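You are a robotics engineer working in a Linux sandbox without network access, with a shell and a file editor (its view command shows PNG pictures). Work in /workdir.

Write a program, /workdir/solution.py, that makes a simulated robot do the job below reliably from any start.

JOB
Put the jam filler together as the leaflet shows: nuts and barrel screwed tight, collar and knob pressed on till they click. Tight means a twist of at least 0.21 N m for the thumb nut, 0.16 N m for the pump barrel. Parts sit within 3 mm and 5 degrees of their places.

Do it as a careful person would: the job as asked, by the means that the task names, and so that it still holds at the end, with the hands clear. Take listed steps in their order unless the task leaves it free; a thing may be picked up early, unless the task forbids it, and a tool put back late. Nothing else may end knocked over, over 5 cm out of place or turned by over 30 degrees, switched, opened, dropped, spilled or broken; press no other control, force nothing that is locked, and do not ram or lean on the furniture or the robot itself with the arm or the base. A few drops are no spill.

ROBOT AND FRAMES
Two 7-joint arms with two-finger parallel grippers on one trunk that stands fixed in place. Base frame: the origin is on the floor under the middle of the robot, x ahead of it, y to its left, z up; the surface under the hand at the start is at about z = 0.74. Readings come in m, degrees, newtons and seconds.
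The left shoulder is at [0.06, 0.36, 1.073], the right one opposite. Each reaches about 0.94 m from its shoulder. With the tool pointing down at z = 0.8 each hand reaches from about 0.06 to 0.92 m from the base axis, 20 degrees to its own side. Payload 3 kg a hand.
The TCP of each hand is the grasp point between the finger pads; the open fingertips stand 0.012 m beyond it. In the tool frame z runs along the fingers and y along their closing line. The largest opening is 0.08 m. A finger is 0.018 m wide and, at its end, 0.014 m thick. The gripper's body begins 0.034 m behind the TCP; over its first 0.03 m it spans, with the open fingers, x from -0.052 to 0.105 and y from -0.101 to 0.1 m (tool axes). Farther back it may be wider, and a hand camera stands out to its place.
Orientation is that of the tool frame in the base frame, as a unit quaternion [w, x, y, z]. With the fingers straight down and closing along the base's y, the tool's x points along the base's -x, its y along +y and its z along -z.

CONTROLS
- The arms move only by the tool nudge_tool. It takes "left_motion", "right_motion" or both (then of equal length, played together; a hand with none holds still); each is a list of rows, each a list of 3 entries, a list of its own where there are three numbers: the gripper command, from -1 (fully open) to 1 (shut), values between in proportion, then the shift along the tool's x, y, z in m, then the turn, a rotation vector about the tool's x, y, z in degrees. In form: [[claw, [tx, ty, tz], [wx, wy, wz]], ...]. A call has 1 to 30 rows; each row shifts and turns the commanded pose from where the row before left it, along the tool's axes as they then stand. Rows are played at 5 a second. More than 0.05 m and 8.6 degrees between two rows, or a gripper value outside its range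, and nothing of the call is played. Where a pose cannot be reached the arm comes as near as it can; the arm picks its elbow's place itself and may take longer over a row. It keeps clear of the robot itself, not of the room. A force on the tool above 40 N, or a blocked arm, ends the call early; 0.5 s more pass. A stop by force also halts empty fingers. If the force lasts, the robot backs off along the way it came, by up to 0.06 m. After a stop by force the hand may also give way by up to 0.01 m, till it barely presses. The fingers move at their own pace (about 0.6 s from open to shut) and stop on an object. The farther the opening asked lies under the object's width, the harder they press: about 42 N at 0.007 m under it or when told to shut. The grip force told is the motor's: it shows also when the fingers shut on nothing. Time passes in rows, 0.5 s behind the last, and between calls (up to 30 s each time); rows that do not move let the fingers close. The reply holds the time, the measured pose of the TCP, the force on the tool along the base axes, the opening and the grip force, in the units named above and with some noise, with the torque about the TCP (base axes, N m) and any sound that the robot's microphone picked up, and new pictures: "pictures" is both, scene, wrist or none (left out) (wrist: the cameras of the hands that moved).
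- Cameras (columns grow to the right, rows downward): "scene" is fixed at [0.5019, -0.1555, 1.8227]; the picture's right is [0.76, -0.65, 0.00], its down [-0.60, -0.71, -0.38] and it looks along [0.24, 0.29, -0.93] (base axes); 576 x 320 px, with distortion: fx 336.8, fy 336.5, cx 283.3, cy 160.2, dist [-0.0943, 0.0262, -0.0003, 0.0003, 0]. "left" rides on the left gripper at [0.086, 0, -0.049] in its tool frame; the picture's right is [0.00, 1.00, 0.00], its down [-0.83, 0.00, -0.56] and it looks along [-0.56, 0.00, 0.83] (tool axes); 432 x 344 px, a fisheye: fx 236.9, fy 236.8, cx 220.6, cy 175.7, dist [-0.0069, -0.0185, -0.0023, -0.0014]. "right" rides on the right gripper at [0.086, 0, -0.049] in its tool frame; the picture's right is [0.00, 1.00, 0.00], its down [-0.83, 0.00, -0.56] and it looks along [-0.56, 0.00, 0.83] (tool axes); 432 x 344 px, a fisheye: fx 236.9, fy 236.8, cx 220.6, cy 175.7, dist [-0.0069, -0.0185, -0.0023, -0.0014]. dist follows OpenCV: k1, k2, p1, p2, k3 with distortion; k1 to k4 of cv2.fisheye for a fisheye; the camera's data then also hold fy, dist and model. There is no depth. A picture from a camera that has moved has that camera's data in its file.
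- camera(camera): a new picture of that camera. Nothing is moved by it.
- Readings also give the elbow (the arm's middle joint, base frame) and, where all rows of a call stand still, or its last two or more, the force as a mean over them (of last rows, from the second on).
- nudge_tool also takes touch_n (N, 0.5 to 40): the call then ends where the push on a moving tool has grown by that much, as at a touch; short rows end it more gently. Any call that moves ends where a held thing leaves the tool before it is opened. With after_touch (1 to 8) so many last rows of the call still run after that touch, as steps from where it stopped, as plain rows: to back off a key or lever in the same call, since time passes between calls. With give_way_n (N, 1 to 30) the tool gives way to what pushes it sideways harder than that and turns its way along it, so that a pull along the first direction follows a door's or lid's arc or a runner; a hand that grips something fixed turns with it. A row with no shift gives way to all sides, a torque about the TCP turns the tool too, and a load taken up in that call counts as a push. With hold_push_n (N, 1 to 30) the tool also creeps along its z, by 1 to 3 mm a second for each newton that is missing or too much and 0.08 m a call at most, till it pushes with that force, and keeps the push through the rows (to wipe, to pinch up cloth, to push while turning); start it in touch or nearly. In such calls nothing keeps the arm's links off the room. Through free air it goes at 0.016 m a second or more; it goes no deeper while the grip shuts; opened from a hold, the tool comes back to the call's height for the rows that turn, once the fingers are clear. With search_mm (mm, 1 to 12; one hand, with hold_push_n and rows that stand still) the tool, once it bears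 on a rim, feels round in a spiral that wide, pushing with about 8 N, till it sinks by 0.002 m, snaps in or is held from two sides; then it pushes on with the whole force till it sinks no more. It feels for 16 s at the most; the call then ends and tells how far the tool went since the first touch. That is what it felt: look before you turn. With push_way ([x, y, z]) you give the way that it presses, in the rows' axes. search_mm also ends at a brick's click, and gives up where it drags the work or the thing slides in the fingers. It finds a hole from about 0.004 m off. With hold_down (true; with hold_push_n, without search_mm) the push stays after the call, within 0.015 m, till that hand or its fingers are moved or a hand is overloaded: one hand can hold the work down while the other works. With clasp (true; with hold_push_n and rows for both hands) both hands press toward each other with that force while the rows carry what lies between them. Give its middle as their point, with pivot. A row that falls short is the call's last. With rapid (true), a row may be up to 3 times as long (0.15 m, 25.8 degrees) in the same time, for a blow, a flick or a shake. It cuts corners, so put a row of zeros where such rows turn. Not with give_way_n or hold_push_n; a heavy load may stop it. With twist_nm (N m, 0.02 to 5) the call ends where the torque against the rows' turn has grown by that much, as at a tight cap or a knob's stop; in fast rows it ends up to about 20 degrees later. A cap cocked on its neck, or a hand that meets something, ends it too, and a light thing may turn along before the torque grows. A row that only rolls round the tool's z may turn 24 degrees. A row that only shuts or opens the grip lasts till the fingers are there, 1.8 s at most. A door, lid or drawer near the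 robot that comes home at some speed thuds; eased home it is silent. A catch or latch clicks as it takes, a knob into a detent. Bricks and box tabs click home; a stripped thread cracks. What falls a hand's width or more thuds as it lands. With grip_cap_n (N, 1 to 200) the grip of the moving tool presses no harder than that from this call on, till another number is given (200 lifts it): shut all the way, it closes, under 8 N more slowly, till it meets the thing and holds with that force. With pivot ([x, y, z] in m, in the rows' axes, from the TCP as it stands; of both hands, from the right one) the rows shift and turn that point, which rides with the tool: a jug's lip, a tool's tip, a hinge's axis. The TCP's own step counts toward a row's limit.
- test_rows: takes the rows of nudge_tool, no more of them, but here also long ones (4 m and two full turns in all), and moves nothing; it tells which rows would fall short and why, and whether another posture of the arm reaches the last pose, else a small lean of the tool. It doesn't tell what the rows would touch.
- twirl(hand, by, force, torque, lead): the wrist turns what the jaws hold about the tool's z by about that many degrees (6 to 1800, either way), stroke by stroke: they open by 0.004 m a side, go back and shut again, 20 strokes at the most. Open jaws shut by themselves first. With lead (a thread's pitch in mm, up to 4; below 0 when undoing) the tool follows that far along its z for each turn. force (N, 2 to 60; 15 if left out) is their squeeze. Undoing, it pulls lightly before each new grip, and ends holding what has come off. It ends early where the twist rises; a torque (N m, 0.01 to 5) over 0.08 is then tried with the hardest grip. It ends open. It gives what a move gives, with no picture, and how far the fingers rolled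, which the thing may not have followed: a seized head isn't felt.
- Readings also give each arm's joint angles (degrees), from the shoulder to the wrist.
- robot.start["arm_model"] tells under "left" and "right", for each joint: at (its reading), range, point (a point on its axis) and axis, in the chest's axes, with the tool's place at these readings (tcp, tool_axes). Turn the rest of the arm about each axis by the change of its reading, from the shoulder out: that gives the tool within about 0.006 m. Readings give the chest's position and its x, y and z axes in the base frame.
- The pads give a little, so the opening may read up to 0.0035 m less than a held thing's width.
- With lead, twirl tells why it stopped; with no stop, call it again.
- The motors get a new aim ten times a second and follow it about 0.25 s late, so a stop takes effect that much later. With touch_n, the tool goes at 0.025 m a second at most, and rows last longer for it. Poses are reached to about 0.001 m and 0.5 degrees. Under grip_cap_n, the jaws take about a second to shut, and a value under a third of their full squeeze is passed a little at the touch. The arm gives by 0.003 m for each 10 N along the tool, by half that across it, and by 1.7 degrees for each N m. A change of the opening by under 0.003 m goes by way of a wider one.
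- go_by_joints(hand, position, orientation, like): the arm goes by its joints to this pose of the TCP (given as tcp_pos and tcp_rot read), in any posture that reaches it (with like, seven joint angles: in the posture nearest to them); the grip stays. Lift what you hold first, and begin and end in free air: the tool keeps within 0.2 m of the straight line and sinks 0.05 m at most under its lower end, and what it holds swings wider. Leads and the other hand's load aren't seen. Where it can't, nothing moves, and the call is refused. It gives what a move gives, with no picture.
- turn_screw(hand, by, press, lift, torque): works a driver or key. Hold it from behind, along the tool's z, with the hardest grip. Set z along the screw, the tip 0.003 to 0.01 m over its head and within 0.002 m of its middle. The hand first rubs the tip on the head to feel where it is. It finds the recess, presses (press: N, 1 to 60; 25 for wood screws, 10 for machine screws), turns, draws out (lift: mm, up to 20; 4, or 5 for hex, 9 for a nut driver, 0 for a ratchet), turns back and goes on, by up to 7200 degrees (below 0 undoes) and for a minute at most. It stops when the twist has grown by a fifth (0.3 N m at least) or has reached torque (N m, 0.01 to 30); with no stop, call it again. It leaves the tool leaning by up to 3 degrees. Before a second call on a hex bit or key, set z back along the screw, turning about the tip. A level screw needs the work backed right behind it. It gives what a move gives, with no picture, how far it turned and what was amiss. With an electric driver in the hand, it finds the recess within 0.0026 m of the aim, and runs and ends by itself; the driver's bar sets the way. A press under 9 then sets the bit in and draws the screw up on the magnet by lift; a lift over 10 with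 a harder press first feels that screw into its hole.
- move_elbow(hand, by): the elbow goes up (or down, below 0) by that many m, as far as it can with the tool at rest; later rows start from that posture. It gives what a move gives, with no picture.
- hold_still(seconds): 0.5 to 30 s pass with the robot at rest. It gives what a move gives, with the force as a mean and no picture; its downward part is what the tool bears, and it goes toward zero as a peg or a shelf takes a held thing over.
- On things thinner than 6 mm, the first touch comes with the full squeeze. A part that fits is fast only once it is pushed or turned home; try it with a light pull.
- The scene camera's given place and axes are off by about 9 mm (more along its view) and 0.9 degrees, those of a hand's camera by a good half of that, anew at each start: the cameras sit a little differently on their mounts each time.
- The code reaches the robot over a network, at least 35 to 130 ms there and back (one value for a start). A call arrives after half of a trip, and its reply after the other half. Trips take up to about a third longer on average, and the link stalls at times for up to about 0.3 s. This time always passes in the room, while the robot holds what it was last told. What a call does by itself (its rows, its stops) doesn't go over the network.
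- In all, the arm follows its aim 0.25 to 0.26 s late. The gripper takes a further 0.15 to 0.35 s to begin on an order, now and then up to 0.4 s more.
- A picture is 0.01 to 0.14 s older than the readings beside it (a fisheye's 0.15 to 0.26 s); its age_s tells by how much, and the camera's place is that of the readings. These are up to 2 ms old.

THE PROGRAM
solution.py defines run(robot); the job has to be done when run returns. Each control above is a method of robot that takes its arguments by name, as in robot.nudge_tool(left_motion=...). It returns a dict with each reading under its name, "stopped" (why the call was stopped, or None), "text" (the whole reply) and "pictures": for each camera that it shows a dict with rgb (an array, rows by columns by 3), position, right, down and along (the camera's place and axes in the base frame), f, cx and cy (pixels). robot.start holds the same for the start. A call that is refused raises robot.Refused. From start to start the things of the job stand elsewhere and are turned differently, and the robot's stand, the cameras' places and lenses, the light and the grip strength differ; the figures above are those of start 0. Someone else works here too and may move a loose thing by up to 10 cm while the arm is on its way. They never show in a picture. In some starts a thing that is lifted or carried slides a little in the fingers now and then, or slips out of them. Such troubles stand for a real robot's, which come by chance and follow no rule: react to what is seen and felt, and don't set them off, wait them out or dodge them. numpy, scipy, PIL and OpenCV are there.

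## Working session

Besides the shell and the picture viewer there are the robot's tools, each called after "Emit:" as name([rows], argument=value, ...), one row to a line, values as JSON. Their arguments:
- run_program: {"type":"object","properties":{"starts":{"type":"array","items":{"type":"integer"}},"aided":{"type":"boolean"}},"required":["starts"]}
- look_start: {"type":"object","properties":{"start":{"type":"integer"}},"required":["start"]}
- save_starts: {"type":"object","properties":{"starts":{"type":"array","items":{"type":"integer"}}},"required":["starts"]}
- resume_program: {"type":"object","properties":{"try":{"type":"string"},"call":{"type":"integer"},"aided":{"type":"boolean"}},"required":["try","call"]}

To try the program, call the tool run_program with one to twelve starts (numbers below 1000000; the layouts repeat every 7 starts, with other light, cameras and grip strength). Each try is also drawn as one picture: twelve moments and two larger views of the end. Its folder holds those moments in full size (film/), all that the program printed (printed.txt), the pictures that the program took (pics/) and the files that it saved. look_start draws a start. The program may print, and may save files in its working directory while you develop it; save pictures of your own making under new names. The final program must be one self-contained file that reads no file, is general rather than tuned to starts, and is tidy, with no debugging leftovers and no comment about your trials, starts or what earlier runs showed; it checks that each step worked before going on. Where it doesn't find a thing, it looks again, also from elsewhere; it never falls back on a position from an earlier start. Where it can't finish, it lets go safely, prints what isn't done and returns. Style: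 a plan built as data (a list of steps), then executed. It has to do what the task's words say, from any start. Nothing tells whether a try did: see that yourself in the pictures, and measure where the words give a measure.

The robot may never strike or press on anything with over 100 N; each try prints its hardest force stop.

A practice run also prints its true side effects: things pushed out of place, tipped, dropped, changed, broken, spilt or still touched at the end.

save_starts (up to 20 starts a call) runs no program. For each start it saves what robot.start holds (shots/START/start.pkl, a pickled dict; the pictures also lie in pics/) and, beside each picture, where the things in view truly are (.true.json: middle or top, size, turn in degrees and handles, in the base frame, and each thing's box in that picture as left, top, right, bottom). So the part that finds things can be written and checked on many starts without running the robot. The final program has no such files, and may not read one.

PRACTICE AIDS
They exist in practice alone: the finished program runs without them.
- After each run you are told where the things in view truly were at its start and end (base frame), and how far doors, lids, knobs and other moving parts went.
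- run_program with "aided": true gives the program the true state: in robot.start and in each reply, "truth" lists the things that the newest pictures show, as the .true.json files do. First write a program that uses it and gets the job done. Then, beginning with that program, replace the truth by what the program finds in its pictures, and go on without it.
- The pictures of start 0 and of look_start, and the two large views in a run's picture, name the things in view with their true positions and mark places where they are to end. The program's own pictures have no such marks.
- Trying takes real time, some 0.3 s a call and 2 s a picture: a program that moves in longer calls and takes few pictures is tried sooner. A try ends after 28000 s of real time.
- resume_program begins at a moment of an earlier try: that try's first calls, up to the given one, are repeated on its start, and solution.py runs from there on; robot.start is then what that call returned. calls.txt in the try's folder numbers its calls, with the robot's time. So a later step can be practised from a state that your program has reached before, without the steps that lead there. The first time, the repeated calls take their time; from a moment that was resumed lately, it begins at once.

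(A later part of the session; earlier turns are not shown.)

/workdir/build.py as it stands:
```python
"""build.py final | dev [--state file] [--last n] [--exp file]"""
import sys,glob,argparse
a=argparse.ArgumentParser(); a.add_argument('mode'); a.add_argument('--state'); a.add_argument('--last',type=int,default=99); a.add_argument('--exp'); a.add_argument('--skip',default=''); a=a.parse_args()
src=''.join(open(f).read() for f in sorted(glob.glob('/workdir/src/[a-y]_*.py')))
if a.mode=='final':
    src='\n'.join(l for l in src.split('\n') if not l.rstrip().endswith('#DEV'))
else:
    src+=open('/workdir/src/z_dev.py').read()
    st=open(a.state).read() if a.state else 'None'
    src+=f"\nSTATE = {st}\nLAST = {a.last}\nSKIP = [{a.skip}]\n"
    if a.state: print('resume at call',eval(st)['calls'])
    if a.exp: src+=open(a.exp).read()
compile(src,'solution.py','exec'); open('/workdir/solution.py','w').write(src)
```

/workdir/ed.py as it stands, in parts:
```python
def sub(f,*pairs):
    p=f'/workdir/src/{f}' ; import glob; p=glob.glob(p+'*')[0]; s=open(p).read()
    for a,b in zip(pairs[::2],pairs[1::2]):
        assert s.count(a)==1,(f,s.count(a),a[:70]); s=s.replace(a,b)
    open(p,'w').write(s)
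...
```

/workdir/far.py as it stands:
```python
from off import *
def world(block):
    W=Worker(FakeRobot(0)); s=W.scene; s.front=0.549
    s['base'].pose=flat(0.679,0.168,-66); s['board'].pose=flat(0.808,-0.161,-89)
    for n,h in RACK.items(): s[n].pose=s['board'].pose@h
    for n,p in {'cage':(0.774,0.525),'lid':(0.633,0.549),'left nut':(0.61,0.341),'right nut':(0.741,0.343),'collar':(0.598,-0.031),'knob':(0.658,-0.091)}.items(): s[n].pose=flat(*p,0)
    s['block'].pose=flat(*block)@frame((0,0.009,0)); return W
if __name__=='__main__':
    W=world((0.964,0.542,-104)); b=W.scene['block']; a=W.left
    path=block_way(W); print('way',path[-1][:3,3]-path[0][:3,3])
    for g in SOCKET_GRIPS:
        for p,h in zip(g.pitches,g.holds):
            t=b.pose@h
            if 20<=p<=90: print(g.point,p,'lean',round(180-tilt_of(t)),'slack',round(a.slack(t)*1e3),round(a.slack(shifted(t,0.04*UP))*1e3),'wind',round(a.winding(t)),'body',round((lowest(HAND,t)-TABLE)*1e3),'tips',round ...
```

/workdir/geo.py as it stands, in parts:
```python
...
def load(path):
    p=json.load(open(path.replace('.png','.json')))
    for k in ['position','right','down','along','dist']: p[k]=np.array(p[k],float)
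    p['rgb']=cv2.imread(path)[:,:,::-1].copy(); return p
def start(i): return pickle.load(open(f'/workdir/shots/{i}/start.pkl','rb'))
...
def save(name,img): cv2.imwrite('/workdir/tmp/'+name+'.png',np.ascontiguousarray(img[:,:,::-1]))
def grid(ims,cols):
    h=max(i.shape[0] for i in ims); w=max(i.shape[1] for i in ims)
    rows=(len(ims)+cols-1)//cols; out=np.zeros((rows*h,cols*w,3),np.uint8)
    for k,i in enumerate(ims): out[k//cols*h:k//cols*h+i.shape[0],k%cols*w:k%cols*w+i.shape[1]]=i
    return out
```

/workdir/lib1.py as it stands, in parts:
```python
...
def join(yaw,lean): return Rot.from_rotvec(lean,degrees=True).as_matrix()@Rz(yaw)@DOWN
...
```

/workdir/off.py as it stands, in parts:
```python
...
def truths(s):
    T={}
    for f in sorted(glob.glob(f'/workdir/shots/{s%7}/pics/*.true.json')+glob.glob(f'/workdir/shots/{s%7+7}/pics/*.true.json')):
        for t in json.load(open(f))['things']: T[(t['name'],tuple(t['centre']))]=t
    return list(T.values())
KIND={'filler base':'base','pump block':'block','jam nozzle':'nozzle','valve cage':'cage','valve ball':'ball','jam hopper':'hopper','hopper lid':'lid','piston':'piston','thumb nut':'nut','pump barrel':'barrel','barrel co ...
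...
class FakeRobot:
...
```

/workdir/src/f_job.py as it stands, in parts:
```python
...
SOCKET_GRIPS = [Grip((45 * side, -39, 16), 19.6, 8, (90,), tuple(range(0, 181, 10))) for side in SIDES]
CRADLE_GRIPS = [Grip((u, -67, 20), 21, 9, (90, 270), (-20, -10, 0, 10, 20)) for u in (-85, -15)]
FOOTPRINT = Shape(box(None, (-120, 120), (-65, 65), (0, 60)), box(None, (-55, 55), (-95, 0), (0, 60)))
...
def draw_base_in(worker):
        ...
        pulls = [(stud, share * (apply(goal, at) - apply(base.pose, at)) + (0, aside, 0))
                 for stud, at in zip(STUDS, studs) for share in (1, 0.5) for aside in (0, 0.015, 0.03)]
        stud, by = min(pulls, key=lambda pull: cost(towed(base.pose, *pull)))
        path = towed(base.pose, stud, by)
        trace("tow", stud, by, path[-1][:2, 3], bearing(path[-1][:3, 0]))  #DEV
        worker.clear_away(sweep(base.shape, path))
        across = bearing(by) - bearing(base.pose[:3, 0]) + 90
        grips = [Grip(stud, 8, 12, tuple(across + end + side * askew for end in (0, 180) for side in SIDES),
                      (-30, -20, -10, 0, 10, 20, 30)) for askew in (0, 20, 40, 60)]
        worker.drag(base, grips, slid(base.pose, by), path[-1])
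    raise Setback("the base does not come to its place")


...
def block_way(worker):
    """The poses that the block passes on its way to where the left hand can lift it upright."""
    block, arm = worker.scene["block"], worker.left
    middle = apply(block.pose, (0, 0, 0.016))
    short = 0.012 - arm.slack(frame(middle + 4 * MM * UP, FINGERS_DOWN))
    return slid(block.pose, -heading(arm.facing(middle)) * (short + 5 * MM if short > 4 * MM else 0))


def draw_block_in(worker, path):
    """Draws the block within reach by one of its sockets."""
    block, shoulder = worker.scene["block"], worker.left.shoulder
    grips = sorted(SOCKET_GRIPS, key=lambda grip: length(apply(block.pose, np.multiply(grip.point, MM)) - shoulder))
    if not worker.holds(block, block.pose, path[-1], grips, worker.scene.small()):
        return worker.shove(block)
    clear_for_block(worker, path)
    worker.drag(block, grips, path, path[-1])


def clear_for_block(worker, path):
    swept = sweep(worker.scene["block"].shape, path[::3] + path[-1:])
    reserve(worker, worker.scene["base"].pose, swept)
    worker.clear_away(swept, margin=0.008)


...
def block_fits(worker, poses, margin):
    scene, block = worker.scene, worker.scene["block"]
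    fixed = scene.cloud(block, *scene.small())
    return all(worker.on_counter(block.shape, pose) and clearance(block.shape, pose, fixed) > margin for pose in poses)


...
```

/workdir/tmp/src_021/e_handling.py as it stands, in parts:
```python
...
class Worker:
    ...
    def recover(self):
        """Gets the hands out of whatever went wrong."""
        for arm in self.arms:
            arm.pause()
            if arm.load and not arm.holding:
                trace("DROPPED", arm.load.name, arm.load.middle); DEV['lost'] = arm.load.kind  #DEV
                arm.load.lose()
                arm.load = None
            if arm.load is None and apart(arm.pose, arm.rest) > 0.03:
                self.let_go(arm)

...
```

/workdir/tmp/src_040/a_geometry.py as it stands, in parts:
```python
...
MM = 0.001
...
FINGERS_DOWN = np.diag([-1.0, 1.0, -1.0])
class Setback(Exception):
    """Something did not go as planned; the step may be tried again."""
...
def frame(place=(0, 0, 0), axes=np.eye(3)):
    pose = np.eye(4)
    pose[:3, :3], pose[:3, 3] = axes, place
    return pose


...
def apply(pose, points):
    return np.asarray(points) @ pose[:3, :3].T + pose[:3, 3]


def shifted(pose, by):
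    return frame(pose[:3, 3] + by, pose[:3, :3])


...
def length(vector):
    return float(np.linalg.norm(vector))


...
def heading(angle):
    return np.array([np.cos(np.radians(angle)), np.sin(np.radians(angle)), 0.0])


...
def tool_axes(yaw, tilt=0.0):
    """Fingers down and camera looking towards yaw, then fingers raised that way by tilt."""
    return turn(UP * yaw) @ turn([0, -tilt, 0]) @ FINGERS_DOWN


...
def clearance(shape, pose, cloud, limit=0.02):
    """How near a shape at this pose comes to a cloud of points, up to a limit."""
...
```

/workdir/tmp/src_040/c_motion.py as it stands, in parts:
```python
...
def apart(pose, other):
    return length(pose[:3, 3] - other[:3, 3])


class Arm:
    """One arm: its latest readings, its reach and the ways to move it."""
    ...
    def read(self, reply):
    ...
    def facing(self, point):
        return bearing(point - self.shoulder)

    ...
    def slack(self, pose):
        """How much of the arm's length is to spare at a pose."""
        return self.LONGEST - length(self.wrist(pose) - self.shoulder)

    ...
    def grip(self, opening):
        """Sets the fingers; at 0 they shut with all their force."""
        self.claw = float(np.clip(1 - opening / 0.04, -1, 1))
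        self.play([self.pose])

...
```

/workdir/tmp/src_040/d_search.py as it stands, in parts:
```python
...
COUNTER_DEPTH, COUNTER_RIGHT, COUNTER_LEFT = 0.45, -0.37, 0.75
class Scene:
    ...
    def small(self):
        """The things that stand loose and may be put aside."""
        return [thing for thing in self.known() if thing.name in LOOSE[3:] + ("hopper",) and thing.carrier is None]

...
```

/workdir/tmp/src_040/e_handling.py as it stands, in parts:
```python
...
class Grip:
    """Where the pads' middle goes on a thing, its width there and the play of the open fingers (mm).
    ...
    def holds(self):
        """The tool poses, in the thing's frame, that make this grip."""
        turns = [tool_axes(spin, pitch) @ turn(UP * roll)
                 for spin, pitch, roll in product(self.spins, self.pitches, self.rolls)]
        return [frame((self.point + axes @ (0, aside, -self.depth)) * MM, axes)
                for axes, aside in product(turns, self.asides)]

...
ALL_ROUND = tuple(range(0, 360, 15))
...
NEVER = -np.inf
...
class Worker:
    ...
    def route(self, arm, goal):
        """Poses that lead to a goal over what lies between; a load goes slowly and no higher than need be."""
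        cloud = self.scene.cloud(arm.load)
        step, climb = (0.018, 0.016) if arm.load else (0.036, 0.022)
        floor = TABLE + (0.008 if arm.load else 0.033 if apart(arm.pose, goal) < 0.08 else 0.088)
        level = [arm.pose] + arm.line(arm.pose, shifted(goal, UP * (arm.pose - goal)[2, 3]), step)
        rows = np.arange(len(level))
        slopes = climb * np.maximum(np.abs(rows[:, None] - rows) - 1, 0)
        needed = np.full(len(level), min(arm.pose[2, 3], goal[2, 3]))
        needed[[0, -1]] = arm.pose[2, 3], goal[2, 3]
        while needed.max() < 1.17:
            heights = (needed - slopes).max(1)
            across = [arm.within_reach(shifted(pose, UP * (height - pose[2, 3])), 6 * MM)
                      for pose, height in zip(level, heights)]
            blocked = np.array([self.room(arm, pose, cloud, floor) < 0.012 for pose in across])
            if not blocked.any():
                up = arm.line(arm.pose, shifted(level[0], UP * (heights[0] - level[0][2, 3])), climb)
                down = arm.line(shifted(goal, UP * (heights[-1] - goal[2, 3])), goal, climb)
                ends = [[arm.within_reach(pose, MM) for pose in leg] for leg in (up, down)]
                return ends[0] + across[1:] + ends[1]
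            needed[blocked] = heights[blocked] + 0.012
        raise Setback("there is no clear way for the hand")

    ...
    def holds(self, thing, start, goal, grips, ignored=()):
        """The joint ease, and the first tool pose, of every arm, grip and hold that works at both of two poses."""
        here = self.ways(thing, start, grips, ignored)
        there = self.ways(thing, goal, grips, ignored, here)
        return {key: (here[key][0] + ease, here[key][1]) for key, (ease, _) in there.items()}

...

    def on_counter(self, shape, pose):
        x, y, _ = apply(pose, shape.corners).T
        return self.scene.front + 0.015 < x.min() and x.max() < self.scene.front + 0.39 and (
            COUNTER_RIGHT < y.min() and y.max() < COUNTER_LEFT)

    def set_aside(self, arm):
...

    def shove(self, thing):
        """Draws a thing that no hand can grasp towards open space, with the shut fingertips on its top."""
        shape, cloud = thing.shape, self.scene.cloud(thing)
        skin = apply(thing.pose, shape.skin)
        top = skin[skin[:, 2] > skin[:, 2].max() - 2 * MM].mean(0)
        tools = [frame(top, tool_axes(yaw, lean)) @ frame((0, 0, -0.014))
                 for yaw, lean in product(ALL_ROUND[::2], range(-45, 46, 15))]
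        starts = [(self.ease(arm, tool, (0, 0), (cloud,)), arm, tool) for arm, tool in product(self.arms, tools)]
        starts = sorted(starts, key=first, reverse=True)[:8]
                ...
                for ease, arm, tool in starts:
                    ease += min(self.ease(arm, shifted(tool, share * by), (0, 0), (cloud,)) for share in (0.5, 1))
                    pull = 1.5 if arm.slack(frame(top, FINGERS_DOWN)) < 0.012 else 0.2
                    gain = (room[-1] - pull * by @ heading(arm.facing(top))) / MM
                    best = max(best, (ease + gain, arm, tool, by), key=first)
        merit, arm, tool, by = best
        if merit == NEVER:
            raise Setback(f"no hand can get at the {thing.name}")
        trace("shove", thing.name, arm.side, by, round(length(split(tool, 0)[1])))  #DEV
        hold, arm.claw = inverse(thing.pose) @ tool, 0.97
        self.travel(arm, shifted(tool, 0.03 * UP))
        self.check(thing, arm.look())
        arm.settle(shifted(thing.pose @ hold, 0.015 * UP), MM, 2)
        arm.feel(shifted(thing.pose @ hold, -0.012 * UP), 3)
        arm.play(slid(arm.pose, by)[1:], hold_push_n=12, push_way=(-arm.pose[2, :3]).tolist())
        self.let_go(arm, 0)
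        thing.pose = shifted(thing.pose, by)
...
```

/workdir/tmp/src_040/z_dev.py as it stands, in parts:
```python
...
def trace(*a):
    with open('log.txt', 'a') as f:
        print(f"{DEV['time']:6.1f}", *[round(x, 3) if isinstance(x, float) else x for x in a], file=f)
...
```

```bash
cd /workdir && cat fin.py; python3 fin.py 40 161 196 200 206 210 ; ls runs/040_start161/pics | tail -5; cat src/z_dev.py; cat exp/blockdrop.py
```

```text
"""fin.py run start call call ... : sheet of the pictures that a final-build try took at these camera calls"""
import sys,glob,json,cv2,numpy as np
from geo import save, grid
def pics(run,start):
    d=glob.glob(f'runs/{int(run):03d}_start{start}')[0]
    cams=[int(l.split()[0]) for l in open(d+'/calls.txt') if l.split()[3]=='camera']
    files=sorted(f for f in glob.glob(d+'/pics/*.png') if '/000_' not in f)
    return dict(zip(cams,files)),len(cams),len(files)
if __name__=='__main__':
    P,a,b=pics(*sys.argv[1:3]); print(a,b); ims=[]
    for c in map(int,sys.argv[3:]):
        im=cv2.imread(P[c])[::-1,::-1,::-1].copy(); j=json.load(open(P[c][:-3]+'json')); print(c,P[c].split('/')[-1],j['position'],j['along'])
        cv2.putText(im,str(c),(4,16),0,0.6,(255,255,0),2); ims.append(im)
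    save('a',grid(ims,4))
42 42
200_left.png
203_left.json
203_left.png
206_left.json
206_left.png


# ---------------------------------------------------------------- development aids
import pickle, base64, time, traceback
np.set_printoptions(suppress=True, precision=4, linewidth=250)
KIND = {'filler base':'base','pump block':'block','jam nozzle':'nozzle','valve cage':'cage','valve ball':'ball','jam hopper':'hopper','hopper lid':'lid','piston':'piston','thumb nut':'nut','pump barrel':'barrel','barrel collar':'collar','pump knob':'knob','draining board':'board'}
DEV = {'calls': 0, 'time': 0.0, 'truth': [], 'pics': 0, 'worker': None, 'step': 0, 'shots': []}
def trace(*a):
    with open('log.txt', 'a') as f:
        print(f"{DEV['time']:6.1f}", *[round(x, 3) if isinstance(x, float) else x for x in a], file=f)
def show(p): return f"{(p[:3,3]*1e3).round(1)} yaw {bearing(p[:3,0]):.1f} lean {swing(UP,p[:3,2])[:2].round(1)}"
def log(tag, thing, pose, quality, picture):
    mid = apply(pose, thing.shape.middle)
    c = [t for t in DEV['truth'] if KIND.get(t['name']) == thing.kind]
    e = ''
    if c:
        t = min(c, key=lambda t: length(t['centre'] - mid)); e = f"err {((mid - t['centre'])*1e3).round(1)} tyaw {t['yaw']} ttilt {t['tilt']}"
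    d = ((pose[:3,3]-thing.place)*1e3).round(1) if thing.known else ''
    if tag != 'weigh' and (tag != 'found' or quality > 0.4):
        trace('  ', tag, thing.name, f"q {quality:.2f} pic {getattr(picture,'number',None)}", show(pose), 'd', d, e)
def state_of(w):
    cname = lambda c: None if c is None else getattr(c, 'name', None) or c.side
    return {'things': {n: (cname(t.carrier), None if t.offset is None else t.offset.tolist(), t.fitted) for n, t in w.scene.things.items()},
            'arms': {a.side: (a.mount.tolist(), a.claw, cname(a.load)) for a in w.arms}, 'front': w.scene.front, 'step': DEV['step'], 'calls': DEV['calls']}
def restore(w, s):
    by = {**w.scene.things, 'left': w.left, 'right': w.right, None: None}
    for n, (c, o, f) in s['things'].items():
        t = w.scene[n]; t.carrier, t.offset, t.fitted = by[c], None if o is None else np.array(o), f
    for a in w.arms:
        m, a.claw, l = s['arms'][a.side]; a.mount, a.load = np.array(m), by[l]
    w.scene.front = s['front']; DEV['calls'] = s['calls']; DEV['step'] = s['step']
def mark(w, name):
    if not DEV.get('fresh'): w.left.pause()
    open(f"state_{DEV['step']}{name and '_'+name}.txt", 'w').write(repr(state_of(w)))
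    trace('MARK', DEV['step'], name, 'call', DEV['calls'])
class Stop(Exception): pass
def prepare(w, done):
    DEV['worker'] = w
    if STATE:
        restore(w, STATE)
    for n, s in enumerate(PLAN):
        if n < DEV['step'] or n in SKIP:
            done.add(s)
            if s.seat: w.scene[s.seat.part].finished = True
    if 'experiment' in globals():
        experiment(w); raise Stop()
def begin(w, number, title):
    if number > LAST: raise Stop()
    DEV['step'] = number
    trace('=====', number, title); mark(w, '')
_look = Arm.look
def look(self):
    p = _look(self); p.number = DEV['pics']; DEV['pics'] += 1
    w = DEV['worker']
    pickle.dump({'side': self.side, 'pose': self.pose, 'opening': self.opening, 'state': state_of(w), 'data': {**DEV['data'], 'rgb': cv2.imencode('.png', DEV['data']['rgb'])[1]}, 'truth': DEV['truth']}, open(f'p{p.number}.pkl', 'wb'))
    return p
Arm.look = look
class Logged:
    def __init__(s, robot): s.r = robot; s.start = robot.start; s.Refused = robot.Refused
    def __getattr__(s, name):
        def call(**k):
            if DEV['time'] > DEV.get('limit', 2600): raise Stop()
            r = getattr(s.r, name)(**k); DEV['calls'] += 1
            if r.get('truth'): DEV['truth'] = r['truth']
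            if name == 'camera':
                DEV['data'] = r['pictures'][k['camera']]; return r
            if name == 'test_rows': return r
            if name == 'hold_still' and k['seconds'] == 0.5: DEV['time'] = r['time']; return r
            DEV['time'] = r['time']
            h = k.get('hand') or ('right' if 'right_motion' in k else 'left')
            if name == 'hold_still': h = DEV.get('hand', h)
            DEV['hand'] = h
            rows = k.get(h + '_motion', [])
            opts = {a: np.round(b, 2).tolist() for a, b in k.items() if 'motion' not in a and a != 'hand'}
            extra = [l for l in r['text'].split('\n') if l.strip() and not l.startswith(('time', 'left_', 'right_', 'chest', 'left joints', 'right joints'))]
            q = r[h + '_tcp_rot']; y, l = split(frame(axes=Rotation.from_quat([q[1], q[2], q[3], q[0]]).as_matrix()), 0)
            trace(f"#{DEV['calls']}", h[0], name if name != 'nudge_tool' else len(rows), opts or '', (np.array(r[h + '_tcp_pos']) * 1e3).round(1), f"y{y:.1f} t{length(l):.1f}", 'F', *r[h + '_force'], 'M', *r[h + '_moment'], 'w', round(r[h + '_grip_width'] * 1e3, 1), r[h + '_grasp_force'], 'J', *[round(j) for j in r[h + '_joint angles']], *extra)
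            return r
        return call
_run = run
def run(robot):
    t0 = time.time()
    try: _run(robot)
    except Stop: print('stop')
    except Exception:
        trace(traceback.format_exc()); print(traceback.format_exc()[-600:])
    print('step', DEV['step'], 'time', DEV['time'], 'pics', DEV['pics'], 'real', round(time.time() - t0))
def tell(a, *names):
    T = DEV['truth']; B = [t for t in T if t['name'] == 'pump block']
    for t in T:
        if KIND.get(t['name']) in names and length(np.array(t['centre'][:2]) - a.pose[:2, 3]) < 0.07:
            rel = ''
            if B and t is not B[0]:
                rel = (apply(inverse(frame(np.array(B[0]['centre']) - 0.016 * UP, turn(UP * B[0]['yaw'])) @ frame((0, 0.009, 0))), t['centre']) / MM).round(1)
            trace('   TRUE', t['name'], t['centre'], t['yaw'], t['tilt'], t['foot_top_z'], rel)
def roll(a, by, step=12, **k):
    n = int(abs(by) / step + 0.99)
    a.call('nudge_tool', **{a.side + '_motion': [[a.claw, [0, 0, 0], [0, 0, by / n]]] * n}, **k)

import os
_prepare = prepare
T0 = time.time()
def prepare(w, done):
    m = re.search(r'start(\d+)', os.getcwd())
    seed = DEV['seed'] = int(m.group(1))
    DEV['rng'] = np.random.default_rng(seed)
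    DEV['limit'] = 1100
    SKIP.extend([4, 5, 6, 7, 8, 10, 11, 12, 13, 14, 15, 16, 17])
    DEV['drop'] = True
    _prepare(w, done)
_begin = begin
def begin(w, number, title):
    DEV['n%d' % number] = DEV.get('n%d' % number, 0) + 1
    if DEV['n%d' % number] > (4 if number == 3 else 2): raise Stop()
    _begin(w, number, title)
    DEV['force board'] = number == 9
    if number == 9 and DEV['n9'] == 1 and DEV['seed'] % 3 == 0:
        w.withdraw(w.right); keep = w.right.posture
        w.right.posture = [59, -82, -59, 150, -59, 97, 34]; w.right.straighten(); w.right.posture = keep
_ways = Worker.ways
def ways(self, thing, *a, **k):
    if DEV.get('force board') and thing.name == 'piston' and DEV['n9'] == 1: return {}
    return _ways(self, thing, *a, **k)
Worker.ways = ways
_pick = Worker.pick
def pick(self, thing, arm, grip, hold):
    _pick(self, thing, arm, grip, hold)
    if thing.name == 'block' and DEV.pop('drop', False):
        DEV['rows'] = int(5 + 2.1 * (DEV['seed'] % 12))
Worker.pick = pick
_call = Arm.call
def call(self, control, **k):
    key = self.side + '_motion'
    if control == 'nudge_tool' and self.load and DEV.get('rows') is not None and len(k) == 1:
        rows, n = k[key], DEV['rows']
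        if n < len(rows):
            DEV['rows'] = None
            wide = float(np.clip(1 - (self.opening + 0.008) / 0.04, -1, 1))
            trace('INJECT', self.load.name, 'row', n, 'of', len(rows))
            _call(self, control, **{key: [[wide if i >= n - 2 else r[0], *r[1:]] for i, r in enumerate(rows)]})
            _call(self, control, **{key: [[wide, [0, 0, 0], [0, 0, 0]]]})
            return _call(self, control, **{key: [[1, [0, 0, 0], [0, 0, 0]]]})
        DEV['rows'] -= len(rows)
    return _call(self, control, **k)
Arm.call = callTraceback (most recent call last):
  File "/workdir/fin.py", line 12, in <module>
    im=cv2.imread(P[c])[::-1,::-1,::-1].copy(); j=json.load(open(P[c][:-3]+'json')); print(c,P[c].split('/')[-1],j['position'],j['along'])
                  ~^^^
KeyError: 196
```

```bash
cd /workdir && grep camera runs/040_start161/calls.txt | tail -12; tail -12 runs/040_start161/calls.txt; python3 - <<'E'
import cv2,json,glob,numpy as np
from geo import save,grid
fs=sorted(glob.glob('runs/040_start161/pics/*_left.png'))[-8:]
ims=[]
for f in fs:
    j=json.load(open(f[:-3]+'json')); print(f[-12:],j['position'],j['along'])
    im=cv2.imread(f)[::-1,::-1,::-1].copy(); cv2.putText(im,f[-12:],(4,16),0,0.6,(255,255,0),2); ims.append(im)
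save('a',grid(ims,4))
E
sed -n 40,110p src/d_search.py
```

```text
129 200.3 s camera
133 205.8 s camera
137 210.8 s camera
144 218.1 s camera
147 220.4 s camera
153 231.3 s camera
160 239.2 s camera
163 243.8 s camera
166 249.5 s camera
169 262.3 s camera
172 266.8 s camera
175 272.5 s camera
204 309.5 s hold_still
205 310.3 s nudge_tool
206 311.7 s nudge_tool
207 312.8 s hold_still
208 313.9 s hold_still
209 314.6 s nudge_tool
210 316.0 s nudge_tool
211 317.1 s hold_still
212 318.1 s hold_still
213 318.9 s nudge_tool
214 320.5 s nudge_tool
215 321.6 s hold_still
175_left.png [0.5476, 0.5274, 0.8424] [0.5426, 0.148, -0.8268]
182_left.png [0.7846, 0.451, 0.8372] [0.6657, -0.1952, -0.7201]
189_left.png [0.7643, 0.444, 0.9634] [0.558, 0.0624, -0.8275]
193_left.png [0.8169, 0.5962, 0.9498] [0.3706, -0.5143, -0.7734]
196_left.png [0.8011, 0.314, 0.9361] [0.4335, 0.5363, -0.7242]
200_left.png [0.7558, 0.4994, 0.9627] [0.55, 0.1125, -0.8275]
203_left.png [0.8348, 0.656, 0.9525] [0.4046, -0.4834, -0.7763]
206_left.png [0.8606, 0.3966, 0.9399] [0.382, 0.5732, -0.725]
RESTING, TUMBLED = (8, 8, 0, 0, 0, 5), (8, 8, 8, 8, 8, 8)
LEVELS = (0, 6, 12, 71)  # of the counter, the board, the base and the mounted block, in mm
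SEEN = 0.55
COUNTER_DEPTH, COUNTER_RIGHT, COUNTER_LEFT = 0.45, -0.37, 0.75


class Scene:
    """All that is known about the counter and the things on it."""

    def __init__(self):
        self.things = {name: Thing(name, name.split()[-1]) for name in LOOSE + tuple(RACK)}
        self.front = None

    def __getitem__(self, name):
        return self.things[name]

    def known(self, *without):
        return [thing for thing in self.things.values() if thing.known and thing not in without]

    def small(self):
        """The things that stand loose and may be put aside."""
        return [thing for thing in self.known() if thing.name in LOOSE[3:] + ("hopper",) and thing.carrier is None]

    def cloud(self, *without):
        return np.vstack([np.zeros((0, 3))] + [apply(thing.pose, thing.shape.skin) for thing in self.known(*without)])

    def screens(self, *without):
        """The things at rest, which may hide others."""
        return [(other.shape, other.pose) for other in self.known(*without) if other.root.carrier is None]

    def touched(self):
        for thing in self.things.values():
            thing.views = []

    def confirm(self, thing, picture, span=0.01, least=SEEN):
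        """Measures a resting thing anew; false if the picture shows that it is not about where it was."""
        thing, block = thing.root, self["block"]
        shape, others = thing.shape, self.screens(thing)
        if block.fitted and block.root is thing:
            shape, others = shape.joined(block.shape, block.offset), self.screens(thing, block)
        if extent(shape, thing.pose, picture, others) < 1.5 * shape.radius / picture.pixel_size(thing.middle):
            trace("   hidden", thing.name, picture.number)  #DEV
            return True
        pose, quality = fit(shape, thing.pose, [picture], RESTING, None, others)
        if quality < 0.85:
            nearby = slide(shape, thing.pose, picture, span, others)[0]
            trial = fit(shape, nearby, [picture], RESTING, None, others)
            pose, quality = trial if trial[1] > quality + 0.05 else (pose, quality)
        log("confirm", thing, pose, quality, picture)  #DEV
        if quality < least:
            return quality >= 0.8 * thing.merit
        thing.views = (thing.views[-1:] if apart(pose, thing.pose) < 2.5 * MM else []) + [picture]
        if len(thing.views) > 1:
            pose = fit(shape, pose, thing.views, RESTING, None, others, (3, 2))[0]
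        thing.pose = pose
        return True

    def refresh(self, pictures):
        """Measures anew the loose things that these pictures show well, for a fall may have pushed them."""
        for thing, picture in product(self.known(), pictures):
            near = picture.shows(picture.project(thing.middle), 50) and picture.pixel_size(thing.middle) < 1.4 * MM
            if near and thing.carrier is None:
                self.confirm(thing, picture, 0.02, 0.8)

    def sound(self, part, home, expected, travel, picture):
        """Measures a part that should be on its way into a seat: its pose and how well that fits."""
        others, play = self.screens(part), (0.1, 0.1, 3, 0.5, 0.5, 0)
        start = home @ frame(expected * MM * UP)
        pose, quality = fit(part.shape, start, [picture], play, start, others)
        shifts = np.outer(np.arange(-6, 6.1, 0.5) * MM, home[:3, 2])
        for short in np.arange(0, travel + 1, 12) * MM:
```

View /workdir/tmp/a.png

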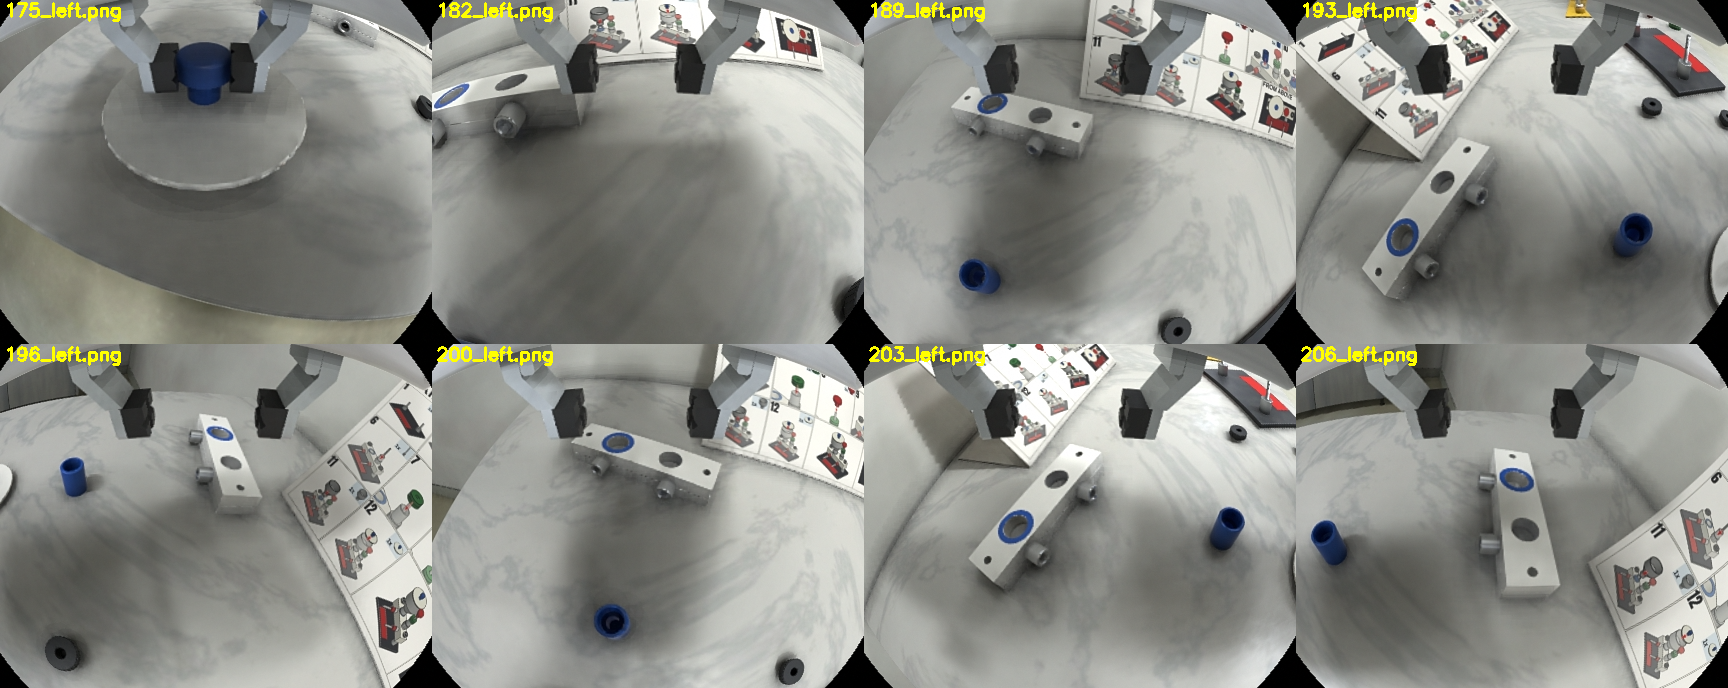

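```bash
cd /workdir && cat runs/03[2-9]_*/printed.txt runs/040_*/printed.txt | grep -o "the [a-z ]* is not where it was" | sort | uniq -c | sort -rn; python3 - <<'E'
from off import *
for s in range(7):
    T=truths(s); seen=set(); out=[]
    for t in T:
        n=KIND.get(t['name'],t['name'])
        if n in ('block','base','board','cage','lid','nut','collar','knob') or 'leaf' in n:
            k=(n,round(t['centre'][0],2),round(t['centre'][1],2))
            if k in seen: continue
            seen.add(k); out.append(f"{n}({t['centre'][0]:.2f},{t['centre'][1]:.2f}"+(f",{t['yaw']:.0f}" if n in('block','base','board') or 'leaf' in n else '')+(f" sz{t['size']}" if 'leaf' in n and s==0 else '')+")")
    r=FakeRobot(s).start; a=Arm(FakeRobot(s),'left')
    print(s,a.shoulder.round(3),' '.join(sorted(out)))
print(FakeRobot(0).start['arm_model']['left']['range'])
E
```

```text
      9 the block is not where it was
      7 the right nut is not where it was
      4 the left nut is not where it was
      3 the collar is not where it was
      2 the lid is not where it was
      2 the knob is not where it was
      2 the hopper is not where it was
      1 the cage is not where it was
      1 the base is not where it was
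      1 the ball is not where it was
0 [0.06  0.36  1.073] base(0.79,0.17,-75) block(0.92,0.46,-106) board(0.81,-0.16,-89) cage(0.77,0.53) collar(0.61,0.09) knob(0.66,-0.09) lid(0.68,0.44) nut(0.65,0.26) nut(0.74,0.34)
1 [0.06  0.36  1.073] base(0.76,0.17,-62) block(0.87,0.48,-108) cage(0.78,0.49) collar(0.59,0.01) knob(0.64,-0.09) lid(0.67,0.45) nut(0.70,0.34) nut(0.88,0.34)
2 [0.06  0.36  1.073] base(0.81,0.15,-109) block(0.84,0.43,-86) board(0.82,-0.13,-91) cage(0.77,0.55) collar(0.60,0.03) knob(0.67,-0.10) lid(0.66,0.45) nut(0.66,0.30) nut(0.76,0.35)
3 [0.06  0.36  1.073] base(0.79,0.19,-109) block(0.92,0.45,-98) board(0.80,-0.09,-91) cage(0.80,0.53) collar(0.59,-0.00) knob(0.62,-0.11) lid(0.67,0.46) nut(0.82,0.39) nut(0.83,0.46)
4 [0.06  0.36  1.073] base(0.77,0.16,-68) block(0.84,0.43,-96) board(0.83,-0.16,-87) cage(0.77,0.48) collar(0.66,-0.04) knob(0.65,-0.11) lid(0.67,0.46) nut(0.64,0.34) nut(0.75,0.34)
5 [0.06  0.36  1.073] base(0.83,0.17,-93) block(0.92,0.46,-89) board(0.84,-0.14,-112) cage(0.65,0.51) collar(0.65,0.03) knob(0.62,-0.10) lid(0.66,0.40) nut(0.69,0.27) nut(0.80,0.48)
6 [0.06  0.36  1.073] base(0.76,0.17,-66) block(0.86,0.43,-91) board(0.84,-0.16,-117) cage(0.77,0.52) collar(0.61,0.00) knob(0.62,-0.14) lid(0.66,0.43) nut(0.78,0.36) nut(0.78,0.44)
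[[-164.0, 164.0], [-99.0, 99.0], [-164.0, 164.0], [6.0, 174.0], [-164.0, 164.0], [-33.0, 179.0], [-209.0, 119.0]]
```

```bash
cd /workdir && grep -h -A14 " shove " runs/0*/log.txt | grep -E "shove|hold_push|LOCATED" | cut -c1-230 | head -40; grep -l " shove block" runs/0*/log.txt
```

```text
 402.0 shove right nozzle right [-0.0433 -0.025   0.    ] 0
 427.6 #231 r 11 {'hold_push_n': 12, 'push_way': [0.0, 0.0, 1.0]} [645.7 -22.  771. ] y30.0 t0.5 F 2.1 1.0 11.2 M -0.01 0.05 0.02 w 0.0 34.5
 180.5 shove block left [-0.05  0.    0.  ] 15
 195.1 #103 l 11 {'hold_push_n': 12, 'push_way': [0.26, -0.0, 0.97]} [804.9 426.7 786. ] y-0.1 t15.7 F 4.4 0.1 13.2 M 0.02 0.02 -0.04 w 0.0 20.3
 561.4 shove cage left [-0.05  0.    0.  ] 0
 577.7 #278 l 11 {'hold_push_n': 12, 'push_way': [0.0, -0.0, 1.0]} [720.2 549.2 789.3] y29.8 t0.8 F 4.1 0.4 12.1 M -0.07 -0.08 0.02 w 0.0 22.9
1028.1 shove hopper left [0.0129 0.0483 0.    ] 15
1070.2 #489 l 11 {'hold_push_n': 12, 'push_way': [0.26, 0.01, 0.97]} [822.8 113.2 846.6] y-30.3 t15.2 F -1.4 -0.4 6.9 M -0.02 0.02 -0.04 w 0.0 22.4
1127.7 shove hopper right [-0.0483 -0.0129  0.    ] 30
1169.3 #517 r 11 {'hold_push_n': 12, 'push_way': [0.5, 0.0, 0.87]} [782.9  46.5 838.3] y30.8 t30.5 F -0.1 2.4 5.9 M 0.03 -0.07 0.04 w 0.2 23.3
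1237.0 shove hopper left [0.0129 0.0483 0.    ] 15
1278.5 #544 l 11 {'hold_push_n': 12, 'push_way': [0.25, -0.0, 0.97]} [827.6 112.3 848.3] y-30.2 t15.1 F -0.1 -0.4 6.8 M 0.0 0.06 0.01 w 0.0 22.5
1357.6 shove hopper left [0.025  0.0433 0.    ] 15
1388.0 #577 l 11 {'hold_push_n': 12, 'push_way': [0.26, 0.0, 0.97]} [834.2 108.6 848.4] y-30.2 t15.3 F -2.0 -0.2 7.6 M -0.02 0.03 -0.02 w 0.0 23.7
1445.0 shove hopper left [0.0129 0.0483 0.    ] 15
1481.4 #604 l 11 {'hold_push_n': 12, 'push_way': [0.26, 0.0, 0.97]} [824.9 113.3 847.5] y-30.0 t15.3 F -1.4 -0.6 9.2 M -0.02 0.09 0.01 w 0.0 22.9
1060.0 shove cage left [0.   0.05 0.  ] 0
1074.3 #454 l 11 {'hold_push_n': 12, 'push_way': [-0.0, -0.0, 1.0]} [799.9 542.7 789.3] y-2.6 t0.4 F 0.7 -4.5 12.4 M -0.1 0.02 0.04 w 0.1 30.5
1587.4 shove hopper left [-0.05  0.    0.  ] 0
1634.5 #680 l 11 {'hold_push_n': 12, 'push_way': [0.0, -0.0, 1.0]} [701.6  17.  851.7] y-30.1 t0.3 F -2.2 0.7 9.6 M 0.09 -0.06 0.04 w 0.0 29.4
1699.7 shove hopper left [-0.0433  0.025   0.    ] 30
1738.2 #709 l 11 {'hold_push_n': 12, 'push_way': [0.5, -0.0, 0.87]} [803.3  47.3 848.3] y0.1 t30.5 F -0.8 0.9 9.0 M -0.08 -0.08 0.01 w 0.0 29.5
1795.6 shove hopper left [-0.0433  0.025   0.    ] 30
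1831.4 #736 l 11 {'hold_push_n': 12, 'push_way': [0.5, -0.0, 0.86]} [802.7  46.5 847.4] y0.0 t30.7 F -1.3 0.1 9.2 M -0.06 -0.08 0.02 w 0.0 29.4
1906.5 shove hopper left [-0.0433  0.025   0.    ] 30
1936.8 #769 l 11 {'hold_push_n': 12, 'push_way': [0.5, -0.0, 0.87]} [798.1  43.6 848.7] y-0.1 t30.3 F -1.6 -0.5 8.0 M -0.03 -0.04 0.01 w 0.0 30.0
1995.2 shove hopper right [-0.0483 -0.0129  0.    ] 15
2041.2 #797 r 11 {'hold_push_n': 12, 'push_way': [0.25, 0.0, 0.97]} [729.   21.2 850.6] y30.2 t15.2 F -1.8 -1.7 9.3 M 0.01 -0.07 -0.03 w 0.0 30.1
1170.7 shove collar right [-0.0129 -0.0483  0.    ] 0
1184.5 #542 r 11 {'hold_push_n': 12, 'push_way': [0.0, 0.0, 1.0]} [593.3 -47.  768.6] y30.1 t0.6 F -0.5 -0.4 0.9 M -0.07 0.01 0.02 w 0.0 0.1 stops so far: 1, the hardest at 40 N stopped in row 7 (right hand): the force on the tool
1353.6 shove collar left [-0.0483 -0.0129  0.    ] 45
1383.6 shove collar left [-0.0483 -0.0129  0.    ] 45
1403.5 shove collar left [-0.0483 -0.0129  0.    ] 45
1427.2 shove collar left [-0.0483 -0.0129  0.    ] 45
 177.4 shove block left [-0.05  0.    0.  ] 15
 191.7 #106 l 11 {'hold_push_n': 12, 'push_way': [0.26, -0.0, 0.97]} [830.9 472.4 786.3] y29.8 t15.6 F 6.4 -0.2 12.2 M -0.01 0.0 0.02 w 0.0 16.2
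1382.7 shove collar right [-0.0129 -0.0483  0.    ] 0
1401.3 #577 r 11 {'hold_push_n': 12, 'push_way': [-0.0, 0.0, 1.0]} [592.7 -11.6 768.2] y59.1 t0.6 F 0.1 3.8 14.1 M 0.06 0.01 -0.01 w 0.2 31.6
1171.0 shove cage left [-0.0483 -0.0129  0.    ] 0
1187.1 #464 l 11 {'hold_push_n': 12, 'push_way': [0.0, -0.0, 1.0]} [755.2 521.4 789.5] y0.5 t0.8 F 5.6 1.3 12.7 M 0.03 -0.07 0.02 w 0.0 17.0
runs/025_start51/log.txt
runs/025_start57/log.txt
runs/027_start68/log.txt
```

```bash
cd /workdir && cat ed.py && python3 - <<'E'
from ed import sub
sub('e_','''    def on_counter(self, shape, pose):
        x, y, _ = apply(pose, shape.corners).T
        return self.scene.front + 0.015 < x.min() and x.max() < self.scene.front + 0.39 and (
            COUNTER_RIGHT < y.min() and y.max() < COUNTER_LEFT)
''','''    def overhang(self, shape, pose):
        """How far a thing reaches beyond the free part of the counter."""
        x, y, _ = (apply(pose, shape.corners) - (self.scene.front, 0, 0)).T
        return max(0.0, 0.015 - x.min(), x.max() - 0.39, COUNTER_RIGHT - y.min(), y.max() - COUNTER_LEFT)
''')
sub('f_','''    return all(worker.on_counter(block.shape, pose) and clearance(block.shape, pose, fixed) > margin for pose in poses)
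''','''    return not any(worker.overhang(block.shape, pose) or clearance(block.shape, pose, fixed) <= margin
                   for pose in poses)
''')
s=open('src/e_handling.py').read()
i=s.index('    def shove(self, thing):'); j=s.index('        trace("shove"')
s=s[:i]+'''    def best_shove(self, thing, point):
        """The merit, arm, tool pose and shift of the best way to draw a thing along by a point on its top."""
        shape, cloud = thing.shape, self.scene.cloud(thing)
        starts = []
        for arm, winding, lean in product(self.arms, range(-175, 95, 25), (-50, -40, -30, -15, 0, 15, 30, 40)):
            tips = frame(point, tool_axes(arm.facing(point) + arm.outward * winding, lean))
            tool = tips @ frame((-8 * MM * np.sign(lean), 0, -14 * MM))
            starts.append((self.ease(arm, tool, (0, 0), (cloud,)), arm, tool))
        starts = sorted(starts, key=first, reverse=True)[:8]
        overhang = max(0.0, self.overhang(shape, thing.pose) - 0.04)
        best = NEVER, None, None, None
        for angle in ALL_ROUND:
            by = 0.05 * heading(angle)
            room = [clearance(shape, shifted(thing.pose, share * by), cloud, 0.04) for share in (0, 0.2, 0.5, 1)]
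            if min(room) > min(room[0], 0) - MM and self.overhang(shape, shifted(thing.pose, by)) <= overhang:
                for ease, arm, tool in starts:
                    ease += min(self.ease(arm, shifted(tool, share * by), (0, 0), (cloud,)) for share in (0.5, 1))
                    pull = 1.5 if arm.slack(frame(point, FINGERS_DOWN)) < 0.012 else 0.2
                    gain = (room[-1] - pull * by @ heading(arm.facing(point))) / MM
                    best = max(best, (ease + gain, arm, tool, by), key=first)
        return best

    def shove(self, thing):
        """Draws a thing that no hand can grasp towards open space, with the shut fingertips on its top.

        They press on its middle or, if that is out of reach, towards its nearest edge.
        """
        skin = apply(thing.pose, thing.shape.skin)
        top = skin[skin[:, 2] > skin[:, 2].max() - 2 * MM]
        middle, edge = top.mean(0), min(top, key=lambda point: min(length(point - arm.shoulder) for arm in self.arms))
        for share in (0, 0.4, 0.75):
            merit, arm, tool, by = self.best_shove(thing, middle + share * (edge - middle))
            if merit > NEVER:
                break
        else:
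            raise Setback(f"no hand can get at the {thing.name}")
'''+s[j:]
open('src/e_handling.py','w').write(s)
sub('e_','trace("shove", thing.name, arm.side, by,','trace("shove", thing.name, arm.side, share, round(arm.winding(tool)), arm.slack(tool), by,')
sub('e_','''        while needed.max() < 1.17:
''','''        while needed.max() <= max(1.17, arm.pose[2, 3]):
''')
sub('f_','''        if arm.load is None and apart(arm.pose, arm.rest) > 0.03:
''','''        if arm.load is None and apart(arm.pose, arm.rest) > 0.03 and arm.pose[2, 3] < arm.shoulder[2]:
''')
sub('f_','''CRADLE_GRIPS =''','''FAR_GRIPS = [Grip(grip.point, grip.width, 6, (260, 270, 280), (-50, -40, -30), depth=6) for grip in SOCKET_GRIPS]
CRADLE_GRIPS =''')
sub('f_','''    """Draws the block within reach by one of its sockets."""
    block, shoulder = worker.scene["block"], worker.left.shoulder
    grips = sorted(SOCKET_GRIPS, key=lambda grip: length(apply(block.pose, np.multiply(grip.point, MM)) - shoulder))
    if not worker.holds(block, block.pose, path[-1], grips, worker.scene.small()):
        return worker.shove(block)
    clear_for_block(worker, path)
    worker.drag(block, grips, path, path[-1])
''','''    """Draws the block within reach by one of its sockets; at full stretch the hand has its camera on top."""
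    block, shoulder = worker.scene["block"], worker.left.shoulder
    for grips, way in ((SOCKET_GRIPS, path), (FAR_GRIPS, path[:13])):
        grips = sorted(grips, key=lambda grip: length(apply(block.pose, np.multiply(grip.point, MM)) - shoulder))
        if worker.holds(block, block.pose, way[-1], grips, worker.scene.small()):
            clear_for_block(worker, path)
            return worker.drag(block, grips, way, way[-1])
    worker.shove(block)
''')
sub('f_','''                      (-30, -20, -10, 0, 10, 20, 30)) for askew''','''                      tuple(range(-40, 41, 10))) for askew''')
E
cat > cover.py <<'E'
from far import *
import sys
class Done(Exception): pass
def attempt(p):
    W=world(p)
    def drag(t,g,*a): raise Done('S' if g[0].depth==3 else 'F')
    def travel(*a): raise Done('p')
    W.drag=drag; W.travel=travel; W.clear_away=lambda *a,**k:None
    try: draw_block_in(W,block_way(W))
    except Done as d: return str(d)
    except Setback: return '.'
from multiprocessing import Pool
if __name__=='__main__':
    xs=np.arange(0.92,1.0,0.01)
    with Pool(4) as P:
        for yaw in (-106,-98,-89):
            for y in (0.46,0.50,0.54):
                print(yaw,y,' '.join(P.map(attempt,[(x,y,yaw) for x in xs])),flush=True)
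    print(attempt((0.964,0.542,-104)))
E
nproc; time python3 cover.py; grep -n on_counter src/*.py
```

```text
def sub(f,*pairs):
    p=f'/workdir/src/{f}' ; import glob; p=glob.glob(p+'*')[0]; s=open(p).read()
    for a,b in zip(pairs[::2],pairs[1::2]):
        assert s.count(a)==1,(f,s.count(a),a[:70]); s=s.replace(a,b)
    open(p,'w').write(s)
def between(f,a,b,new):
    import glob; p=glob.glob(f'/workdir/src/{f}*')[0]; s=open(p).read()
    assert s.count(a)==1,(f,s.count(a),a); i=s.index(a); j=len(s) if b is None else s.index(b,i+1)
    open(p,'w').write(s[:i]+new+s[j:])
2
-106 0.46 S S S p p p p .
-106 0.5 S S S p p p p .
-106 0.54 S S p p p p p .
-98 0.46 S S S p p p . .
-98 0.5 S S S p p p . .
-98 0.54 S S p p p p . .
-89 0.46 S S S F F F . .
-89 0.5 S S F F F F . .
-89 0.54 S S F F F . . .
p
real	0m10.257s
user	0m17.935s
sys	0m0.215s
```

```bash
cd /workdir && diff -r tmp/src_040 src | grep -c '^[<>]'; python3 build.py dev --last 3 && python3 -c "import ast;ast.parse(open('solution.py').read())" && echo ok
```

```text
71
ok
```

Emit:
resume_program(try="040_start161", call=175, aided=true)

```text
start 161: the program ran to its end; ended at 593 s after 177 calls; force stops 0; side effects: none; picture: runs/041_start161/film.png
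truly, at the start (base frame, m): filler base middle [0.794, 0.173, 0.784], turned -75.0 degrees; pump block middle [0.916, 0.46, 0.756], turned -106.0 degrees; jam nozzle middle [0.758, -0.077, 0.762], turned -89.0 degrees; jam nozzle middle [0.759, -0.147, 0.762], turned -89.0 degrees; valve cage middle [0.774, 0.525, 0.758], turned -105.0 degrees; valve ball middle [0.754, -0.237, 0.759], turned -89.0 degrees; jam hopper middle [0.849, -0.23, 0.796], turned -89.0 degrees; hopper lid middle [0.679, 0.439, 0.757], turned -79.0 degrees; piston middle [0.861, -0.07, 0.802], turned -89.0 degrees; thumb nut middle [0.647, 0.26, 0.747], turned -58.0 degrees; thumb nut middle [0.741, 0.343, 0.747], turned -86.0 degrees; pump barrel middle [0.862, -0.135, 0.783], turned -89.0 degrees; barrel collar middle [0.611, 0.09, 0.748], turned -74.0 degrees; pump knob middle [0.658, -0.091, 0.755], turned -86.0 degrees; draining board middle [0.808, -0.161, 0.752], turned -89.0 degrees
truly, at the end (base frame, m): filler base middle [0.679, 0.168, 0.784], turned -66.0 degrees; pump block middle [0.694, 0.175, 0.796], turned -66.0 degrees; jam nozzle middle [0.758, -0.077, 0.762], turned -89.0 degrees; jam nozzle middle [0.759, -0.147, 0.762], turned -89.0 degrees; valve cage middle [0.707, 0.642, 0.758], turned -89.0 degrees; valve ball middle [0.754, -0.237, 0.759], turned -89.0 degrees; jam hopper middle [0.849, -0.23, 0.796], turned -89.0 degrees; hopper lid middle [0.633, 0.549, 0.757], turned -73.0 degrees; piston middle [0.861, -0.07, 0.802], turned -89.0 degrees; thumb nut middle [0.61, 0.341, 0.747], turned -39.0 degrees; thumb nut middle [0.741, 0.343, 0.747], turned -86.0 degrees; pump barrel middle [0.862, -0.135, 0.783], turned -89.0 degrees; barrel collar middle [0.598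, -0.031, 0.748], turned -82.0 degrees; pump knob middle [0.658, -0.091, 0.755], turned -86.0 degrees; draining board middle [0.808, -0.161, 0.752], turned -89.0 degrees; jam filler leaflet middle [1.118, 0.249, 0.873], turned -94.0 degrees
block onto the studs: the left hand did not arrive (stopped in row 10 (left hand): the held thing left the tool; the commanded pose is now the measured one)
stop
step 3 time 592.8 pics 43 real 370
```

```bash
cd /workdir && V=1 W=230 ./lg 41 161 "===== 3" | head -120
```

```text
sed: -e expression #1, char 6: unterminated address regex
```

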